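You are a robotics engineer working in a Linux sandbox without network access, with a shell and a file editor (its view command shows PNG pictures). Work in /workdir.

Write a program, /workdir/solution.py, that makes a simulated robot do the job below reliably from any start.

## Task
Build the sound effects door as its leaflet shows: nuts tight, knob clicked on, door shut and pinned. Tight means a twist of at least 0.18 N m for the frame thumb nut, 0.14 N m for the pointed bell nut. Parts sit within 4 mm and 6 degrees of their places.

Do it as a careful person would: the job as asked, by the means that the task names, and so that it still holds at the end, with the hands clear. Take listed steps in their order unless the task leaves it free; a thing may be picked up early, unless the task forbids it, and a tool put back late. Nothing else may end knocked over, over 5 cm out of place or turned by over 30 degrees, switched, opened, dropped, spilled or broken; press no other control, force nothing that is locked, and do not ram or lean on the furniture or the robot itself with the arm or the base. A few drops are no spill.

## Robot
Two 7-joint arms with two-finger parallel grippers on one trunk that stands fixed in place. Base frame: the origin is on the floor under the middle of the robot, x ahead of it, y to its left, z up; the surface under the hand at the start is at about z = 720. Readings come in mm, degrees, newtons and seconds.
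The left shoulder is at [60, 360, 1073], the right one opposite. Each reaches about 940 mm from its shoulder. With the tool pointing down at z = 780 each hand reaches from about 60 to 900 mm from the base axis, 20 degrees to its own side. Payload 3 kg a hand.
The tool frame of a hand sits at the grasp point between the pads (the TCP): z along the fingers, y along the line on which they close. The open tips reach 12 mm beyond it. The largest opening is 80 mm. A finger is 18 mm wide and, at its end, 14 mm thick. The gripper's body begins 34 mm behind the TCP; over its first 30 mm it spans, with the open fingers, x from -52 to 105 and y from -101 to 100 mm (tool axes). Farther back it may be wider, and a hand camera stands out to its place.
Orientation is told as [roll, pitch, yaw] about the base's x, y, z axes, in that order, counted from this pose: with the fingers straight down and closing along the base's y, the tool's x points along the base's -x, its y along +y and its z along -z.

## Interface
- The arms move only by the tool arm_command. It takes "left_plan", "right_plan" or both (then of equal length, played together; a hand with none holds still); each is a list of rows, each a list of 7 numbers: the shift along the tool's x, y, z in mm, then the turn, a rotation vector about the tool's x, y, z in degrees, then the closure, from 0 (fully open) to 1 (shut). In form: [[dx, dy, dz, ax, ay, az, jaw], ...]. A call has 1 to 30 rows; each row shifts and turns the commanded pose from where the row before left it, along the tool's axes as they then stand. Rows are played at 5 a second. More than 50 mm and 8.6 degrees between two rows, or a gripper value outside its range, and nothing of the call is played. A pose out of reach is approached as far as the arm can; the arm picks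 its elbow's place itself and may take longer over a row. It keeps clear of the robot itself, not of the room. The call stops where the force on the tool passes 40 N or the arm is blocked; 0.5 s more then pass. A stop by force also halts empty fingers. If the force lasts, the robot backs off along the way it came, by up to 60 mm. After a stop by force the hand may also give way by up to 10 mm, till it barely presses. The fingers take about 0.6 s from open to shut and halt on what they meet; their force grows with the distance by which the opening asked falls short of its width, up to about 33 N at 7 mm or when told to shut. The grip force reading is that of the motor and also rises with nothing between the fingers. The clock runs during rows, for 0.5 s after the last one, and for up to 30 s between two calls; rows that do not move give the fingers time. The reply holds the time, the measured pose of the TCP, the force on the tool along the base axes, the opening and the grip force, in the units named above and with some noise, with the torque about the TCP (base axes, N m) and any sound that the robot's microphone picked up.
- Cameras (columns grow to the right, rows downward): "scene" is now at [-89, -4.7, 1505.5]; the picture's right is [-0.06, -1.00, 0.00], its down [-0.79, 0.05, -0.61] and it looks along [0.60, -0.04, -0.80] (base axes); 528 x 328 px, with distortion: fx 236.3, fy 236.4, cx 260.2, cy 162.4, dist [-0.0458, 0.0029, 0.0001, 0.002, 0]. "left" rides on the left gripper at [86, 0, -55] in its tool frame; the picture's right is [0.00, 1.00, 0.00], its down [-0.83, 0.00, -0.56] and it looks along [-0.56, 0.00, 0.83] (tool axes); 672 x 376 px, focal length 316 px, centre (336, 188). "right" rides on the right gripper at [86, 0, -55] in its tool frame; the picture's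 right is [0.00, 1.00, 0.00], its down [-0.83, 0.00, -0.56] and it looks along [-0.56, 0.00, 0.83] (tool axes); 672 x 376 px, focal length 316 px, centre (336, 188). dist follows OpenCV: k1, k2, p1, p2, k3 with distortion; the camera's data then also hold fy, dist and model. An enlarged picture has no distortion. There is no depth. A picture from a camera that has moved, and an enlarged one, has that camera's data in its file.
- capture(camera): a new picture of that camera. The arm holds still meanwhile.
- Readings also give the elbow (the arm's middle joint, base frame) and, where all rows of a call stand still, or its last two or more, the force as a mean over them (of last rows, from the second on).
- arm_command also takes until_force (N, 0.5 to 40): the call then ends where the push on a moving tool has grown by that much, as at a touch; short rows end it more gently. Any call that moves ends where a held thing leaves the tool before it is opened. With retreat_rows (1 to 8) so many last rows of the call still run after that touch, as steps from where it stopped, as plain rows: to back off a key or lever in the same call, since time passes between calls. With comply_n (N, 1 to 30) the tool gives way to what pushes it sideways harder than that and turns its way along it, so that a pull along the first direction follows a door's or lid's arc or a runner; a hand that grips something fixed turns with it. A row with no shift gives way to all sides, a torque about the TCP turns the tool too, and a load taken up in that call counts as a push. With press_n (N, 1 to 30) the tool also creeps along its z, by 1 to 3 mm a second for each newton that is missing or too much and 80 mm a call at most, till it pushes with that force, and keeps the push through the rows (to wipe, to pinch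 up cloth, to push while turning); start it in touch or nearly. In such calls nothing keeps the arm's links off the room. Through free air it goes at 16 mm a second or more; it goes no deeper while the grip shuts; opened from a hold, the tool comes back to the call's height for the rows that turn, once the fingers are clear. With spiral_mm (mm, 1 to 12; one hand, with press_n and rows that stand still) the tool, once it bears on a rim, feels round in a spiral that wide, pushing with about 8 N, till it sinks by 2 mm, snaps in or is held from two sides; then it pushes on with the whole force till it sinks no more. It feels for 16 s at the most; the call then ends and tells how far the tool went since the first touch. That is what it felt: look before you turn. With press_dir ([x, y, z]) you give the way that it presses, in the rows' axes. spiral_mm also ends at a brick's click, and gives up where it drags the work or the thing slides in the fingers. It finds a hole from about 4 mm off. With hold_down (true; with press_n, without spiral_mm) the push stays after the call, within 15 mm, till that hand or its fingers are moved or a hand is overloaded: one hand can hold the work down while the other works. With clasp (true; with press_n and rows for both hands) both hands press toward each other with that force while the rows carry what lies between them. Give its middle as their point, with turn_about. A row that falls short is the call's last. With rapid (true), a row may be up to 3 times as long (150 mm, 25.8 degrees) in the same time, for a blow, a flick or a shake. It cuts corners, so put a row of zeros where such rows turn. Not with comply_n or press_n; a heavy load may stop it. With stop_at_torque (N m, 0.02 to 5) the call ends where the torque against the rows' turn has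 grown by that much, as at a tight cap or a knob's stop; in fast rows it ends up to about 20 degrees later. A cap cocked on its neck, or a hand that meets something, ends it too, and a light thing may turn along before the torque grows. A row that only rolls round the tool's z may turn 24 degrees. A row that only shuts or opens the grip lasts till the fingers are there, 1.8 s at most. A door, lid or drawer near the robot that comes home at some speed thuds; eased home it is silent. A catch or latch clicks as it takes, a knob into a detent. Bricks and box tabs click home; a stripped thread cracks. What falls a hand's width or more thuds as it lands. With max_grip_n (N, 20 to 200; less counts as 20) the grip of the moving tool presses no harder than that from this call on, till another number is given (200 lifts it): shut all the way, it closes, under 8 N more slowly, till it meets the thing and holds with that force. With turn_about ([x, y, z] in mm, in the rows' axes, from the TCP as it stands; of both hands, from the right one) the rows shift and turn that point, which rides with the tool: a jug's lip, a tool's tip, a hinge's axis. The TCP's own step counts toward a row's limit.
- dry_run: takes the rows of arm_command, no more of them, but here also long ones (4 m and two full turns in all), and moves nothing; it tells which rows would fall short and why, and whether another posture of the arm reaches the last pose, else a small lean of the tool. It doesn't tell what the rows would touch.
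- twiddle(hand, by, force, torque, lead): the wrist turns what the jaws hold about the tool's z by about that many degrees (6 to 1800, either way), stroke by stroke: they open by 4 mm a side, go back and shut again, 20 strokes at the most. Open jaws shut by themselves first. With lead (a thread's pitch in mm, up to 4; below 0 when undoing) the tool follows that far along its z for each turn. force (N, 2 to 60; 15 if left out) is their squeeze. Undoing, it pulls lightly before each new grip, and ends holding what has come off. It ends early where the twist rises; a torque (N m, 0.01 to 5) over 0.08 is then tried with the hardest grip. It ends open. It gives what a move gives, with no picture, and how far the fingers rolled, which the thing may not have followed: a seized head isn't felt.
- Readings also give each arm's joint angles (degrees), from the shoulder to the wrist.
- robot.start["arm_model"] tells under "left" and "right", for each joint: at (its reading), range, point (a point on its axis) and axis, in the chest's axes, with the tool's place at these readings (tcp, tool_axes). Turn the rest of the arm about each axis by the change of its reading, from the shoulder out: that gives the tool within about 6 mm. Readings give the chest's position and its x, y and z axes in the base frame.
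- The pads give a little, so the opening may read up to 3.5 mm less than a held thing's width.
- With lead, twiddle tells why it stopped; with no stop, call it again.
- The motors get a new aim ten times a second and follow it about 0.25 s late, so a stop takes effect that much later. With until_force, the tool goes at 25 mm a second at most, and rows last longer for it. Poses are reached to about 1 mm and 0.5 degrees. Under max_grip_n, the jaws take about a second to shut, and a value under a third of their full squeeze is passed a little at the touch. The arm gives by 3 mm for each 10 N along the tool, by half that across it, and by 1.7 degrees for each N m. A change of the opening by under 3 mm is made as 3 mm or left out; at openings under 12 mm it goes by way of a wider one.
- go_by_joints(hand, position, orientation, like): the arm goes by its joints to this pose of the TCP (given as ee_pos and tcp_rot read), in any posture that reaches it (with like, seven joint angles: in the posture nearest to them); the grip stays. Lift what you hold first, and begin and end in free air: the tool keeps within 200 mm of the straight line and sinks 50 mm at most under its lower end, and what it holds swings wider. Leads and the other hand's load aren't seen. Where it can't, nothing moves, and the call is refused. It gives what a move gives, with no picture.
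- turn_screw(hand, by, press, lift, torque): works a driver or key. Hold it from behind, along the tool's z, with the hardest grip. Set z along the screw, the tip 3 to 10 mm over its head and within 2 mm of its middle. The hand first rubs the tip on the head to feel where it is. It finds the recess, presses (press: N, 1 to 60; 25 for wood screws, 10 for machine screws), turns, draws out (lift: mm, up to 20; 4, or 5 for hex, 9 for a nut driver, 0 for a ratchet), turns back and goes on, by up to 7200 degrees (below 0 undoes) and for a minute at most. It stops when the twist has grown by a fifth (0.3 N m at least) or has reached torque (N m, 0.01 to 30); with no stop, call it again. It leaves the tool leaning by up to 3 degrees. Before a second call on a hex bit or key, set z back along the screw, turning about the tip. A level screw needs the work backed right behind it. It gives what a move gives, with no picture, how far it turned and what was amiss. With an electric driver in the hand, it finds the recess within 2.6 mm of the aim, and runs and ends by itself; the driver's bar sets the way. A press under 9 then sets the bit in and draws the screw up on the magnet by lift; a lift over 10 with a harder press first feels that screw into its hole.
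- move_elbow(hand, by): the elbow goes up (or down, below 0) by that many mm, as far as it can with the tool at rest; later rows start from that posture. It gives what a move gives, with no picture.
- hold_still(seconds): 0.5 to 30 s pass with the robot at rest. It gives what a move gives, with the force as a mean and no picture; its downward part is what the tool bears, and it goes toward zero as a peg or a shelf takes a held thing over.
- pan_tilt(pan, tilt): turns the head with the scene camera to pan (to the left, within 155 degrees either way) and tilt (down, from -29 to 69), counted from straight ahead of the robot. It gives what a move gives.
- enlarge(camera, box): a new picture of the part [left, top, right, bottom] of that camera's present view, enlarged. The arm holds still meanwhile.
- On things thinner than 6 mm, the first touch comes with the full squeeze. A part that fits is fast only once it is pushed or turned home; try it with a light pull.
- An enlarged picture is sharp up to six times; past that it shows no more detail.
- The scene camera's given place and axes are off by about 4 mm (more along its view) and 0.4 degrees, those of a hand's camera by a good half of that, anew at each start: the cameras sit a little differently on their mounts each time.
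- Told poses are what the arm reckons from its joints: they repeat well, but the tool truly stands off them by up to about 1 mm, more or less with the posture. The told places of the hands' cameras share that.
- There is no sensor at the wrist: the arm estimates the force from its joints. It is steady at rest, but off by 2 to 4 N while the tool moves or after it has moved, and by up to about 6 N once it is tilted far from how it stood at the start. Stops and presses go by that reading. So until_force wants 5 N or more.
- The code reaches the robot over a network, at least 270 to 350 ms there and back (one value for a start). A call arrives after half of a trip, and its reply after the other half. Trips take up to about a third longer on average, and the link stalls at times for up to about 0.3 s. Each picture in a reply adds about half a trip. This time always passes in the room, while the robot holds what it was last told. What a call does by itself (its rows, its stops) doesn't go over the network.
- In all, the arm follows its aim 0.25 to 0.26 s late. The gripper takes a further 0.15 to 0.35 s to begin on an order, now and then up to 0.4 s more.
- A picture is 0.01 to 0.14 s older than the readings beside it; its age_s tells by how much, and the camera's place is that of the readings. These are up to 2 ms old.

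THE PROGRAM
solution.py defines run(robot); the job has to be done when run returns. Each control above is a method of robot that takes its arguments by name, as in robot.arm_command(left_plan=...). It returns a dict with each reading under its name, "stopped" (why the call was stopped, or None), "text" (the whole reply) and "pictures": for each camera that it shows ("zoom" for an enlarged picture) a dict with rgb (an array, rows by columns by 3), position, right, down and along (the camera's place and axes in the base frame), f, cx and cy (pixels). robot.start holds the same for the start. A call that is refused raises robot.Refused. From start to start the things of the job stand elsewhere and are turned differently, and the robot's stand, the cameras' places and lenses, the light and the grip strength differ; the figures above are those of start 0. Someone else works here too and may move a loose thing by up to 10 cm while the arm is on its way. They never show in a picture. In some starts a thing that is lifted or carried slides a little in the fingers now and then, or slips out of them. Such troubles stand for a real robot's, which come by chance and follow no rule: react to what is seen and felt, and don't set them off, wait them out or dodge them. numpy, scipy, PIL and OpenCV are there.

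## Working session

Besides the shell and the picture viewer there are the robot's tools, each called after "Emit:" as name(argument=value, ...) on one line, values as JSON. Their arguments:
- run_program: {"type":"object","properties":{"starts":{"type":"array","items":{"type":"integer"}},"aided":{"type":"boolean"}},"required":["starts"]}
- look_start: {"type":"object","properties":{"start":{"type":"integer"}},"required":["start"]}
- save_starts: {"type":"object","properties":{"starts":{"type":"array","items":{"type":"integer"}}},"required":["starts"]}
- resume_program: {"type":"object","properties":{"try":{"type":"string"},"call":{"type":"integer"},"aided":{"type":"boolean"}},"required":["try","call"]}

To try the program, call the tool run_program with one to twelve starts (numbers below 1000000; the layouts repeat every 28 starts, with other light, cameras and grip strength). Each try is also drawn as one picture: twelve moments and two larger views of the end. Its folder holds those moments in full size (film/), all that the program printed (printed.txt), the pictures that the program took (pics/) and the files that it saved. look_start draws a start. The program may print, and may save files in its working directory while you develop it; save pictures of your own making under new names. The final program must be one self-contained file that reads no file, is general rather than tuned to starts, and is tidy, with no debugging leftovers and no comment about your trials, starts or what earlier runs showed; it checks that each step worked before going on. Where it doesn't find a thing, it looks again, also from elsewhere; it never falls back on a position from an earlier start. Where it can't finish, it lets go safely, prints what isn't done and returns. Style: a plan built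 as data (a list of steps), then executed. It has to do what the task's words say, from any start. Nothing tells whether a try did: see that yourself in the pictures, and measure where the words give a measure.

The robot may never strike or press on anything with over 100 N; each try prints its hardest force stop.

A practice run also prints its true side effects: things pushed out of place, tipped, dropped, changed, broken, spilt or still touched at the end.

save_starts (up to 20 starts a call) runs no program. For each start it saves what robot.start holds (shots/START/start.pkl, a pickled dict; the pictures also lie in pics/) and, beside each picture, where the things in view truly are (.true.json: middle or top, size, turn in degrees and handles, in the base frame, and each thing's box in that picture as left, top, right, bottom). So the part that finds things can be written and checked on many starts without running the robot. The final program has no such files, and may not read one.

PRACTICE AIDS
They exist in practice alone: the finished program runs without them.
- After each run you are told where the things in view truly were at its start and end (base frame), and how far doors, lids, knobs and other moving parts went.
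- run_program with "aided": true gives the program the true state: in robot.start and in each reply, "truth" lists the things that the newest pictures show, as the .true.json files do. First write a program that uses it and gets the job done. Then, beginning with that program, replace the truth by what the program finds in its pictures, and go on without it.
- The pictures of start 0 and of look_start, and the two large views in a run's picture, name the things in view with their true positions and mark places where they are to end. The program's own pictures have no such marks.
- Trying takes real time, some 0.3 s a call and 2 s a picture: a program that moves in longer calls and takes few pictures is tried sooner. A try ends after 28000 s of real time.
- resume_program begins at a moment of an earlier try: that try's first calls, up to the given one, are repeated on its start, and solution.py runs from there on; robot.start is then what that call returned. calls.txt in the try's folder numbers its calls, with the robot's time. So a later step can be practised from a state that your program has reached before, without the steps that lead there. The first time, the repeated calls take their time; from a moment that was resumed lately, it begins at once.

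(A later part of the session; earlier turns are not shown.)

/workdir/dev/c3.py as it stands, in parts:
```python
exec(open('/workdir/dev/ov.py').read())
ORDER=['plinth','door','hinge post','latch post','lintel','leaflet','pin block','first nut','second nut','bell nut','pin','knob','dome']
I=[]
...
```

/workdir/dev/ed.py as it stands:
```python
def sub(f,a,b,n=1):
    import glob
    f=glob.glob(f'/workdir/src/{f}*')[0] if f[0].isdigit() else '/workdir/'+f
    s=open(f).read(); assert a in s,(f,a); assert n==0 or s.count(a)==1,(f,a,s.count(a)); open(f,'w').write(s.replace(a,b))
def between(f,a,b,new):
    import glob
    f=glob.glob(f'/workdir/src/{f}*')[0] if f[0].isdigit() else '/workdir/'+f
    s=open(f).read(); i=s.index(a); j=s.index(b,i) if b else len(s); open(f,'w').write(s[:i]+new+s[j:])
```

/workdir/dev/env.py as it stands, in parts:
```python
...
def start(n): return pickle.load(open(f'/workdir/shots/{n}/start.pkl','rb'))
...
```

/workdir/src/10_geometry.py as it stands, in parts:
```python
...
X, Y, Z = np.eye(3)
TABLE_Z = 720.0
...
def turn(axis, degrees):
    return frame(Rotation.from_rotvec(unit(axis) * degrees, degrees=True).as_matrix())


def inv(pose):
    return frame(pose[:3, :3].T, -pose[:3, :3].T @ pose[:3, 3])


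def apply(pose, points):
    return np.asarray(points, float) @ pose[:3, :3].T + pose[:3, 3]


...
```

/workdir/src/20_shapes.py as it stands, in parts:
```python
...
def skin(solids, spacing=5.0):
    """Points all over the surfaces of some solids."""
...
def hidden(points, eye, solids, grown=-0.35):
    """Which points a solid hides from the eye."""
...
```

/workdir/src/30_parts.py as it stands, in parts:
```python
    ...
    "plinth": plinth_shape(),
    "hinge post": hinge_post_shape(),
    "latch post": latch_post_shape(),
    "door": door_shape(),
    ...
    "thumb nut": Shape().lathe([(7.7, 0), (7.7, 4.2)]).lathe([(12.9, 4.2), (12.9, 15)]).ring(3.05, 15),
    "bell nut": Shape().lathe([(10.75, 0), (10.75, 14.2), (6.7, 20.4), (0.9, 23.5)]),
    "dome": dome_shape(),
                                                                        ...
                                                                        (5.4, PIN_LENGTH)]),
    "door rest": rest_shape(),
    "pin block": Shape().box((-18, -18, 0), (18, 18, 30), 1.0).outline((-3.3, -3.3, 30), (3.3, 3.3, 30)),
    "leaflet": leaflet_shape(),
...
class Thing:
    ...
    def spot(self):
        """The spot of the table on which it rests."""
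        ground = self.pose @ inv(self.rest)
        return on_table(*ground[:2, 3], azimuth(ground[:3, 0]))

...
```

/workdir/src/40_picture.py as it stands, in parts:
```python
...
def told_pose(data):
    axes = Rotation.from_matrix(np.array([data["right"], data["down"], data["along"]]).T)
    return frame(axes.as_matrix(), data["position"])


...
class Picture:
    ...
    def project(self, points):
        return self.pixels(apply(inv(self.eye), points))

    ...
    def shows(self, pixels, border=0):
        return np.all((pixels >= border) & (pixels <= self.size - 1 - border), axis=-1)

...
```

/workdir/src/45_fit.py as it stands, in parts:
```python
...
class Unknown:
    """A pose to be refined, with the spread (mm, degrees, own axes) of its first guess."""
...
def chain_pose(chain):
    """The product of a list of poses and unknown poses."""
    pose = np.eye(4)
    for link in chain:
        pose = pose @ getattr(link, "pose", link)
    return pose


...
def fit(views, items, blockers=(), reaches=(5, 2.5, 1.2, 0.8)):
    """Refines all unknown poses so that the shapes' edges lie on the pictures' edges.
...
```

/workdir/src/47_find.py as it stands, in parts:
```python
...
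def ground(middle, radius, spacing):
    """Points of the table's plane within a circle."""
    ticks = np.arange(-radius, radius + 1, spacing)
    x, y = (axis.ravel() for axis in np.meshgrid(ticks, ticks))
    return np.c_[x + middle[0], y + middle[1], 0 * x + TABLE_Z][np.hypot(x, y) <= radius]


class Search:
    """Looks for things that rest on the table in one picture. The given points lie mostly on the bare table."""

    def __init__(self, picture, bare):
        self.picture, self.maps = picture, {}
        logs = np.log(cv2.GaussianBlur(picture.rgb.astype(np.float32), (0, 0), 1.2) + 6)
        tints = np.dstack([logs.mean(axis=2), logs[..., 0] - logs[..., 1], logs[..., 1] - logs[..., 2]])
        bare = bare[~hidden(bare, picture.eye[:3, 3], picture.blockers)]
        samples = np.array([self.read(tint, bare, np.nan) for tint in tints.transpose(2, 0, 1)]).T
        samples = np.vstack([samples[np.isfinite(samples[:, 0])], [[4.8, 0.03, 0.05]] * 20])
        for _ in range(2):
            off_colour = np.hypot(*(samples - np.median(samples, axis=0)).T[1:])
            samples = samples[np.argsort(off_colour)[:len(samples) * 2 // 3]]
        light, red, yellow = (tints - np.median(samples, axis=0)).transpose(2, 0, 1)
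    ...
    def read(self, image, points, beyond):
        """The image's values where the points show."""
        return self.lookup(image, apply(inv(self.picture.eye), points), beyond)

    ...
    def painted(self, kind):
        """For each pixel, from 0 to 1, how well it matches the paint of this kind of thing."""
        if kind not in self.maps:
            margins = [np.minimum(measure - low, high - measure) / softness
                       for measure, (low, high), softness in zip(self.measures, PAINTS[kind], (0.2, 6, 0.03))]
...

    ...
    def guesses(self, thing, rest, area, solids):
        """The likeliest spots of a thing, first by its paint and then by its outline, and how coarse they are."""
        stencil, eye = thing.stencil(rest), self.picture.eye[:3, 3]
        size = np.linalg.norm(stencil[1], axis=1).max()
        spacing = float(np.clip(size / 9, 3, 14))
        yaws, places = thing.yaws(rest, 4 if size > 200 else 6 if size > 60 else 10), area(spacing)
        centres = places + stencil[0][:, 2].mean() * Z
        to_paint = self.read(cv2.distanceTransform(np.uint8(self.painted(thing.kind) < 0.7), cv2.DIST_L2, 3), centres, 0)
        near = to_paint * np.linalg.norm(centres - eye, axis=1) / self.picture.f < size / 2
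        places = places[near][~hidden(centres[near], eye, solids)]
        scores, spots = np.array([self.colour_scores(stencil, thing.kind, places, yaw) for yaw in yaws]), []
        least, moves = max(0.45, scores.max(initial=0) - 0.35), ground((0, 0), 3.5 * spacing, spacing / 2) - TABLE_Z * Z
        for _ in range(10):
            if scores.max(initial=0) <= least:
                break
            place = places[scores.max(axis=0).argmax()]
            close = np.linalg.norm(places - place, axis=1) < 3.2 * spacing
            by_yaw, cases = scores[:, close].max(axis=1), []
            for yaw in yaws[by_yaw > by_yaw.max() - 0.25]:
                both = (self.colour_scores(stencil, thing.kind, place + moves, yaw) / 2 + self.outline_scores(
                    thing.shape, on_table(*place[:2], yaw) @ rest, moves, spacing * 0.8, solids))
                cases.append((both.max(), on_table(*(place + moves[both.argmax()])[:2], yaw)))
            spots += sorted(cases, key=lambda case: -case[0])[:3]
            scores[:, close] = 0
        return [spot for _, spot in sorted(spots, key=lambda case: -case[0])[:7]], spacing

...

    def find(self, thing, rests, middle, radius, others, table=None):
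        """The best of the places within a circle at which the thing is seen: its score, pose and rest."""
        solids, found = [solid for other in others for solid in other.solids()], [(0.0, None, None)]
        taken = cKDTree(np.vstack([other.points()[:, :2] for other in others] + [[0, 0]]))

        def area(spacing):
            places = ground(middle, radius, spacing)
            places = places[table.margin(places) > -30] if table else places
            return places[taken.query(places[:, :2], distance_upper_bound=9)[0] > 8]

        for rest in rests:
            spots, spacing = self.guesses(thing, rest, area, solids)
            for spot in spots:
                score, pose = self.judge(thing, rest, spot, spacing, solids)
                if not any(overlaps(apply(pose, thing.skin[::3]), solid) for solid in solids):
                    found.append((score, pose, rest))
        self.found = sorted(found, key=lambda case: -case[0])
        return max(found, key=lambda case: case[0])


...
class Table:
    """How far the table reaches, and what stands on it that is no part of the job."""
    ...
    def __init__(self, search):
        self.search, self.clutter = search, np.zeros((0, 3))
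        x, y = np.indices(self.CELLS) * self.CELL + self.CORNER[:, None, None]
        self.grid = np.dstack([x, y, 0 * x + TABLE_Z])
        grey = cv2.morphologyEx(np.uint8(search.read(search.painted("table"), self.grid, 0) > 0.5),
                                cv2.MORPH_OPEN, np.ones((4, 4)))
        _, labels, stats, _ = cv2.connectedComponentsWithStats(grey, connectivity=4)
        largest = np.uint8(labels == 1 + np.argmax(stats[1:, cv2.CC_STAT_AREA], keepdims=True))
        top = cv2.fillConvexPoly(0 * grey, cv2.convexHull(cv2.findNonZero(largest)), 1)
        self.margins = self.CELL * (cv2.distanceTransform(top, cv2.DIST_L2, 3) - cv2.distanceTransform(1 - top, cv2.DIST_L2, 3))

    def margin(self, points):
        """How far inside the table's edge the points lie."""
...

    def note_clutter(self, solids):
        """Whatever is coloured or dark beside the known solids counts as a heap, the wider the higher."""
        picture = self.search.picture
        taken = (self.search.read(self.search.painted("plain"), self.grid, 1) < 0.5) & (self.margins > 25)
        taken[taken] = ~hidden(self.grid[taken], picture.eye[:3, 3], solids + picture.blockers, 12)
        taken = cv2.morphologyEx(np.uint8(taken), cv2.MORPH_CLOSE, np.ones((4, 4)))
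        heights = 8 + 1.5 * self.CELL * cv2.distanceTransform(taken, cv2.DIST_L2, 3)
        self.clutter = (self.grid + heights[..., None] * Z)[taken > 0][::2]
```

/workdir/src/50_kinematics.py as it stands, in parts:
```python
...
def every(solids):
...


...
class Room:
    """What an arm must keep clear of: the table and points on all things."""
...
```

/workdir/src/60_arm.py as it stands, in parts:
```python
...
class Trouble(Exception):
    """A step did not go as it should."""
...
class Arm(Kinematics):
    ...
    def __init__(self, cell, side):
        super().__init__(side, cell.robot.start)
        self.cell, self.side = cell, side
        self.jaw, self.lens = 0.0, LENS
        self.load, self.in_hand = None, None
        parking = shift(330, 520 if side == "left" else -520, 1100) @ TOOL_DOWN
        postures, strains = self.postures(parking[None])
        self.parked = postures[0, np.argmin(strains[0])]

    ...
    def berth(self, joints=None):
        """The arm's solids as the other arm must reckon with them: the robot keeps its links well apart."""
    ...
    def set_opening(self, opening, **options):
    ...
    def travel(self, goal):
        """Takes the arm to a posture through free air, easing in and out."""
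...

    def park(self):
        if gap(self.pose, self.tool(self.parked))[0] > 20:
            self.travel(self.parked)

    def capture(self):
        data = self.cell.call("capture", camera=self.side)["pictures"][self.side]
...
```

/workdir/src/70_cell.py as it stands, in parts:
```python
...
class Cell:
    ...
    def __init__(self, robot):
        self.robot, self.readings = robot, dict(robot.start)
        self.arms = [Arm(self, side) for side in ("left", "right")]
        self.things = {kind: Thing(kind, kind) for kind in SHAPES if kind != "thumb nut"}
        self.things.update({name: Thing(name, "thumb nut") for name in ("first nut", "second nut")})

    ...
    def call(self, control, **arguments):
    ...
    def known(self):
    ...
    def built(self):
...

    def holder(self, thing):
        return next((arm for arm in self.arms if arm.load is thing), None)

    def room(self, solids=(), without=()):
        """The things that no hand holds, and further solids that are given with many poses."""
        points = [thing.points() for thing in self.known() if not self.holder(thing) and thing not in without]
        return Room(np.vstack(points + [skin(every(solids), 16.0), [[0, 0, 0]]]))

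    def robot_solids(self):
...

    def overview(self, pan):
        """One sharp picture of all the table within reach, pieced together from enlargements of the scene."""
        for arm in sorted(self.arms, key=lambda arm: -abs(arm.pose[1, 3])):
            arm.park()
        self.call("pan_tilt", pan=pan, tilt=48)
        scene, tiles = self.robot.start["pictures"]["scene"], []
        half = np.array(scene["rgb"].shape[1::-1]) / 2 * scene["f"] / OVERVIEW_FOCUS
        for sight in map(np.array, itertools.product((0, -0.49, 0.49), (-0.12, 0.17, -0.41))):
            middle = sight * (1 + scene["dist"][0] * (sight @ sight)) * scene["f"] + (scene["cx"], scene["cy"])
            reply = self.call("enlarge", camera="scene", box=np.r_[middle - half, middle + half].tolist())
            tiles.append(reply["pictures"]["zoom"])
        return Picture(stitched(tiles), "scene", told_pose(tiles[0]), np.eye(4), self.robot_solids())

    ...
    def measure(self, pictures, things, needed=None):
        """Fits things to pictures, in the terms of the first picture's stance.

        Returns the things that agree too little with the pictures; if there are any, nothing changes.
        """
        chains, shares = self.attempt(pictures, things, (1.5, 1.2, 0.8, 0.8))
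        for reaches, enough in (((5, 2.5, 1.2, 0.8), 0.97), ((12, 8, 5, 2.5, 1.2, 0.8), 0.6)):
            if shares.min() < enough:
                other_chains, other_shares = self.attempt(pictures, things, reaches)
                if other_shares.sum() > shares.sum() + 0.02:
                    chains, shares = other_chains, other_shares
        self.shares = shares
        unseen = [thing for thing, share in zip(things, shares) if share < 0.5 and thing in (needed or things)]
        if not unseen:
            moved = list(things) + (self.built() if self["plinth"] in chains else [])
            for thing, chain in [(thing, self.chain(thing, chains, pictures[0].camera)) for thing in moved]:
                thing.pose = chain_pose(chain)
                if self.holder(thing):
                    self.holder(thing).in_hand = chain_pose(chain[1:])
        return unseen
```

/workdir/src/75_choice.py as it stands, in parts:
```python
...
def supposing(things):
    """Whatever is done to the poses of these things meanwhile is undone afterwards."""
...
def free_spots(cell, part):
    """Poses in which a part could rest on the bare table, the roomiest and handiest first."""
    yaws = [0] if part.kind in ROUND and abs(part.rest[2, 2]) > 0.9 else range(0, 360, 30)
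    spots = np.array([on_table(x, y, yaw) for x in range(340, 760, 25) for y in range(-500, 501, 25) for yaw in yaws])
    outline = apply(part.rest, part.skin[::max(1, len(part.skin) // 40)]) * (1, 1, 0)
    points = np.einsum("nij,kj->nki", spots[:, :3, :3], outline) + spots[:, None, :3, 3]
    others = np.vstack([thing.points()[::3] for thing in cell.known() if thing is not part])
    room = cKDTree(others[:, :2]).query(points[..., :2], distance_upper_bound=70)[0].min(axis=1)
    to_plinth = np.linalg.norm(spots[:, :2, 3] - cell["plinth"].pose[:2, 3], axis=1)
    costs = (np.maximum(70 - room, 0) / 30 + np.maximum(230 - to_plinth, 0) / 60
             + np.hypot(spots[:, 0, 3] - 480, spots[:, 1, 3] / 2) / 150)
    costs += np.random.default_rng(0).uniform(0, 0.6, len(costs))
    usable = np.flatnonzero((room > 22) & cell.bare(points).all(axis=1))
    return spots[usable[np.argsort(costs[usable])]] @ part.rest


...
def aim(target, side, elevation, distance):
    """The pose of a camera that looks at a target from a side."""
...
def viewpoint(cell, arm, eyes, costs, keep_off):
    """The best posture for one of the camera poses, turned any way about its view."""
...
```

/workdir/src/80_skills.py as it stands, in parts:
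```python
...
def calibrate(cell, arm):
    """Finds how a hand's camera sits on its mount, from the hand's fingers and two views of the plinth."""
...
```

```bash
cd /workdir && cp -r src src_bak_a && python3 - <<'E'
exec(open('/workdir/dev/ed.py').read())
# ---- search
sub('47','''    """Looks for things that rest on the table in one picture. The given points lie mostly on the bare table."""

    def __init__(self, picture, bare):
        self.picture, self.maps = picture, {}
''','''    """Looks for things that rest on the table in one picture, whose middle shows mostly the table."""

    def __init__(self, picture):
        self.picture, self.maps = picture, {}
        self.middle = picture.eye[:3, 3] + picture.eye[:3, 2] * (TABLE_Z - picture.eye[2, 3]) / picture.eye[2, 2]
        bare = ground(self.middle, 220, 6)
''')
sub('47','''        places = places[near][~hidden(centres[near], eye, solids)]
''','''        near &= self.picture.shows(self.picture.project(centres))
        places = places[near][~hidden(centres[near], eye, solids + self.picture.blockers)]
''')
sub('47','for _ in range(10):','for _ in range(14):')
sub('47','''        self.found = sorted(found, key=lambda case: -case[0])
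        return max(found, key=lambda case: case[0])
''','''        return sorted(found, key=lambda case: -case[0])
''')
sub('47','''    def find(self, thing, rests, middle, radius, others, table=None):
        """The best of the places within a circle at which the thing is seen: its score, pose and rest."""
''','''    def find(self, thing, rests, middle, radius, others, table):
        """The score, pose and rest for each place within a circle at which the thing seems to be, the best first."""
''')
sub('47','places = places[table.margin(places) > -30] if table else places','places = places[table.margin(places) > -30]')
sub('47','''        self.search, self.clutter = search, np.zeros((0, 3))
''','''        self.clutter = np.zeros((0, 3))
''')
sub('47','''    def note_clutter(self, solids):
        """Whatever is coloured or dark beside the known solids counts as a heap, the wider the higher."""
        picture = self.search.picture
        taken = (self.search.read(self.search.painted("plain"), self.grid, 1) < 0.5) & (self.margins > 25)
''','''    def note_clutter(self, search, solids):
        """Whatever is coloured or dark beside the known solids counts as a heap, the wider the higher."""
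        picture = search.picture
        taken = (search.read(search.painted("plain"), self.grid, 1) < 0.5) & (self.margins > 25)
''')
sub('47','''        self.clutter = (self.grid + heights[..., None] * Z)[taken > 0][::2]
''','''        self.clutter = (self.grid + np.minimum(heights, 60)[..., None] * Z)[taken > 0][::2]

    def clear_round(self, points):
        self.clutter = self.clutter[cKDTree(points[:, :2]).query(self.clutter[:, :2])[0] > 20]
''')
# ---- cell
sub('70','''        self.things = {kind''','''        self.table, self.scene_lens, self.pan = None, np.eye(4), robot.start["head pan, tilt"][0]
        self.things = {kind''')
sub('70','''    def holder(self''','''    def loose(self):
        return [thing for thing in self.known() if not thing.fitted_by and not self.holder(thing)]

    def holder(self''')
sub('70','''        return Room(np.vstack(points + [skin(every(solids), 16.0), [[0, 0, 0]]]))''','''        points += [self.table.clutter] if self.table else []
        return Room(np.vstack(points + [skin(every(solids), 16.0), [[0, 0, 0]]]))''')
sub('70','''    def overview(self, pan):''','''    def park(self):
        for arm in sorted(self.arms, key=lambda arm: -abs(arm.pose[1, 3])):
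            arm.park()

    def overview(self, aside=0):''')
sub('70','''        for arm in sorted(self.arms, key=lambda arm: -abs(arm.pose[1, 3])):
            arm.park()
        self.call("pan_tilt", pan=pan, tilt=48)''','''        self.park()
        self.call("pan_tilt", pan=self.pan + aside, tilt=48)''')
sub('70','told_pose(tiles[0]), np.eye(4), self.robot_solids())','told_pose(tiles[0]), self.scene_lens, self.robot_solids())')
sub('70','''        self.shares = shares
''','')
sub('75','''    others = np.vstack([thing.points()[::3] for thing in cell.known() if thing is not part])''','''    others = np.vstack([thing.points()[::3] for thing in cell.known() if thing is not part] + [cell.table.clutter])''')
sub('75','cell.bare(points).all(axis=1))','(cell.table.margin(points).min(axis=1) > 60))')
sub('60','''        self.load, self.in_hand = None, None''','''        self.load, self.grip, self.in_hand = None, None, None''')
E
cat > src/77_survey.py <<'E'


# ---------------------------------------------------------------- finding the kit

LARGE = ("plinth", "door", "hinge post", "latch post", "lintel")
SMALL = ("first nut", "second nut", "bell nut", "pin", "knob", "dome")
LIKELY, CONFIRMED, SURE = 0.5, 0.62, 0.8
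SCENE_ERROR = (4, 4, 5, 0.4, 0.4, 0.4)


def sightings(cell, search, thing, rests, middle, radius):
    apart = cell.built() if thing is cell["plinth"] else [thing]
    others = [other for other in cell.known() if other not in apart and not cell.holder(other)]
    return search.find(thing, rests, middle, radius, others, cell.table)


def adopt(cell, thing, pose, rest):
    """Takes a thing to be at a pose, with all that is built on it."""
    for other in cell.built()[1:] if thing is cell["plinth"] else ():
        other.pose = pose @ inv(thing.pose) @ other.pose
    thing.pose, thing.rest = pose, rest
    cell.table.clear_round(thing.points())


def hand_view(cell, point, distance, elevation):
    """A search in a picture of a point by the nearest empty hand that can see it, or None."""
    sides = itertools.product(range(0, 360, 30), (elevation, elevation - 15, elevation - 30))
    eyes = [aim(point, side, lowered, distance) for side, lowered in sides]
    solids = [solid for thing in cell.known() if thing.fitted_by or thing.kind == "leaflet" for solid in thing.solids()]
    costs = [1 + eye[2, 2] + 3 * hidden(point + 10 * Z[None], eye[:3, 3], solids)[0] for eye in eyes]
    for arm in sorted(cell.arms, key=lambda arm: np.linalg.norm(arm.shoulder - point)):
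        posture = None if arm.load else viewpoint(cell, arm, eyes, costs, arm.other.berth(arm.other.parked))
        if posture is not None:
            arm.other.park()
            arm.set_opening(80)
            arm.travel(posture)
            return Search(arm.capture())
    return None


def searches(cell, near):
    """Looks at a place from above, then at the table from the head, then from above all round the place."""
    yield hand_view(cell, near, 380, 85), 300
    yield Search(cell.overview()), 700
    places = ground(near, 620, 280)
    for place in sorted(places[cell.table.margin(places) > 0], key=lambda place: np.linalg.norm(place - near)):
        yield hand_view(cell, place, 400, 70), 300


def confirm(cell, thing, pose, rests):
    """Whether a close look finds the thing about where it seemed to be."""
    points = apply(pose, thing.skin)
    middle, size = points.mean(axis=0), np.ptp(points, axis=0).max()
    with supposing([thing]):
        thing.pose = thing.pose if thing.pose is not None and thing is cell["plinth"] else pose
        search = hand_view(cell, middle, 190 + size / 2, 65)
    score, pose, rest = sightings(cell, search, thing, rests, middle, 25 + size / 5)[0] if search else (0, None, None)
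    if score > CONFIRMED:
        adopt(cell, thing, pose, rest)
    return score > CONFIRMED


def locate(cell, thing, near):
    """Finds a thing that is not where it was thought to be, beginning near a place."""
    rests, tried = [thing.rest], [np.full(3, np.inf)]
    for search, radius in searches(cell, near * (1, 1, 0) + TABLE_Z * Z):
        for score, pose, _ in sightings(cell, search, thing, rests, search.middle, radius)[:3] if search else ():
            if score > LIKELY and np.linalg.norm(tried - pose[:3, 3], axis=1).min() > 15:
                tried.append(pose[:3, 3])
                if confirm(cell, thing, pose, rests):
                    return
    raise Trouble(f"the {thing.name} is not found")


def trim_scene_camera(cell, picture, plinth_spread):
    """Finds how the scene camera sits on its mount, and measures the things on the table anew."""
    things, error = cell.loose(), Unknown(np.eye(4), SCENE_ERROR)
    spreads = [plinth_spread if thing is cell["plinth"] else 12 for thing in things]
    chains = [[Unknown(thing.spot(), (spread, spread, 0.3, 0.1, 0.1, spread / 4)), thing.rest]
              for thing, spread in zip(things, spreads)]
    items = [(thing.shape, chain) for thing, chain in zip(things, chains)]
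    fit([(picture, [picture.stance, error], picture.blockers, [])], items, reaches=(8, 4, 2, 1.2))
    for thing, chain in zip(things, chains):
        thing.pose = chain_pose(chain)
    cell.scene_lens = picture.lens = error.pose
    picture.eye = picture.stance @ picture.lens


def survey(cell):
    """Finds everything that the head sees, and returns the parts that a hand should look at."""
    search = Search(cell.overview())
    cell.table, doubtful = Table(search), []
    for name in LARGE + ("leaflet", "pin block") + SMALL:
        thing, plinth = cell[name], cell["plinth"].pose
        middle = search.middle if plinth is None else plinth[:3, 3]
        score, thing.pose, _ = sightings(cell, search, thing, [thing.rest], middle, 480)[0]
        if name in LARGE + SMALL and score < SURE:
            doubtful.append(thing)
        if score < LIKELY - 0.05:
            thing.pose = None
        elif name in LARGE:
            trim_scene_camera(cell, search.picture, 12)
        if name == "lintel" and cell["door"].pose is not None:
            cell["door rest"].pose = cell["door"].spot()
    return doubtful


def find_kit(cell):
    """Finds all parts, and how the three cameras sit."""
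    doubtful = survey(cell)
    for thing in [cell["plinth"]] + [thing for thing in doubtful if thing is not cell["plinth"]]:
        if thing.pose is None or not confirm(cell, thing, thing.pose, [thing.rest]):
            thing.pose = None
            locate(cell, thing, apply(turn(Z, cell.pan), 600 * X))
        if thing is cell["plinth"]:
            for arm in sorted(cell.arms, key=lambda arm: np.linalg.norm(arm.pose[:3, 3] - thing.pose[:3, 3])):
                calibrate(cell, arm)
    search = Search(cell.overview())
    trim_scene_camera(cell, search.picture, 0.5)
    cell.table.note_clutter(search, [solid for thing in cell.known() for solid in thing.solids()])
E
grep -n "aided\|truth" -r start0 | head -3; sed -n 1,60p runs/022_start13/printed.txt | cut -c1-220
```

```text
== dome call 348 t=1038 cpu=1
  fetch dome r35 0.5
  [353] m0 r2 dome 0.77 
  [359] m1 r2 dome* 0.79 
  [365] m2 r2 dome* 0.90 | plinth 0.99 [0.0 1.4 0.1 0.0 0.0 0.2] | hinge post 0.86 | latch post 0.89 | door 0.80 | lintel 0.88 | knob 0.82 | pin 0.97 | first nut 0.94 | second nut 0.88 
  [374] m3 r6 dome* 0.92 | plinth 0.97 | hinge post 0.91 | latch post 0.93 | door 0.88 | lintel 0.91 | knob 0.93 | pin 0.96 | first nut 0.93 | second nut 0.92 
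  miss [-0.3 -0.0 32.8]
  height -0.8193554439013724
  [382] m4 r4 dome 0.92 [-1.4 0.1 -1.1 0.3 0.2 0.0] | plinth 0.98 [-0.6 0.7 0.1 -0.1 0.0 -0.0] | hinge post 0.77 | latch post 0.90 | door 0.89 | lintel 0.95 | knob 0.84 | pin 0.94 | first nut 0.93 | second nut 0.94 
  seat error [ -0.7  -0.2  -0.9   0.3  -0.1 -30. ] truth ([612.0, 89.0, 957.0], 139.0, 0, [948.0, 967.0])
== bell nut call 383 t=1118 cpu=7
  fetch bell nut r20 0.9
  [388] m5 r2 bell nut 0.83 [1.0 0.6 -0.0 0.0 -0.0 0.0] 
  [394] m6 r2 bell nut* 0.84 [0.4 -0.2 0.2 -0.5 -1.1 -0.2] 
  [398] m7 r2 bell nut* 0.79 [-0.0 0.1 -0.2 0.1 0.6 0.0] 
  [400] arm_command right F=[0.2, 1.2, 1.9] z=736.8 stopped=stopped in row 7 (right hand): the force on the tool changed by as muc
  [404] m8 r2 bell nut 0.83 [-0.7 0.1 -0.0 -0.0 0.0 -0.0] 
  fetch bell nut r0 0.6
  [408] m9 r2 bell nut 0.90 
  [414] m10 r2 bell nut* 0.87 [-0.2 -0.2 -0.2 -0.6 0.8 0.0] 
  [418] m11 r2 bell nut* 0.86 [0.2 0.2 -0.2 0.5 -0.4 -0.0] | plinth 0.96 | hinge post 0.94 | latch post 0.87 | door 0.92 | lintel 0.91 | dome 0.92 | knob 0.87 | pin 0.96 | first nut 0.95 | second nut 0.92 
  [424] m12 r4 bell nut* 0.84 | plinth 0.98 [0.8 0.3 -0.1 -0.0 -0.0 0.0] | hinge post 0.97 | latch post 0.92 | door 0.92 | lintel 0.92 | dome 0.89 | knob 0.86 | pin 0.97 | first nut 0.95 | second nut 0.88 
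  miss [-0.3 0.3 12.8]
  [426] arm_command right F=[0.0, 1.3, 1.2] z=987.3 stopped=stopped in row 6 (right hand): the force on the tool changed by as muc
  height 4.525584303219944
  [428] twiddle right F=[0.6, 1.9, 1.2] z=986.6 stopped= fingers rolled: 1010.0 strokes: 7
[([548.0, 60.0, 951.0], -161.0, [943.0, 958.0]), ([611.0, 88.0, 981.0], 39.0, [970.0, 993.0])]
  [431] twiddle right F=[1.1, 1.3, 1.4] z=985.5 stopped= fingers rolled: 910.0 strokes: 6
[([548.0, 60.0, 951.0], -161.0, [943.0, 958.0]), ([611.0, 88.0, 979.0], -146.0, [967.0, 990.0])]
  [434] twiddle right F=[-0.3, 0.4, 0.7] z=985.7 stopped=the twist at the wrist rose to the torque asked for fingers rolled: 260.0 strokes: 5
[([548.0, 59.0, 951.0], -161.0, [943.0, 958.0]), ([612.0, 86.0, 978.0], -34.0, [966.0, 990.0])]
  [441] m13 r3 bell nut 0.82 [-1.5 -2.3 -2.5 0.3 0.4 -0.1] | plinth 0.89 | hinge post 0.95 | latch post 0.89 | door 0.84 | lintel 0.93 | dome 0.96 | knob 0.88 | pin 1.00 | first nut 0.95 | second nut 0.92 
  seat error [  -0.     0.6   -1.4    0.9   -0.2 -150. ] truth ([612.0, 86.0, 978.0], -34.0, 0, [966.0, 990.0])
== end call 441 t=1377 cpu=16
```

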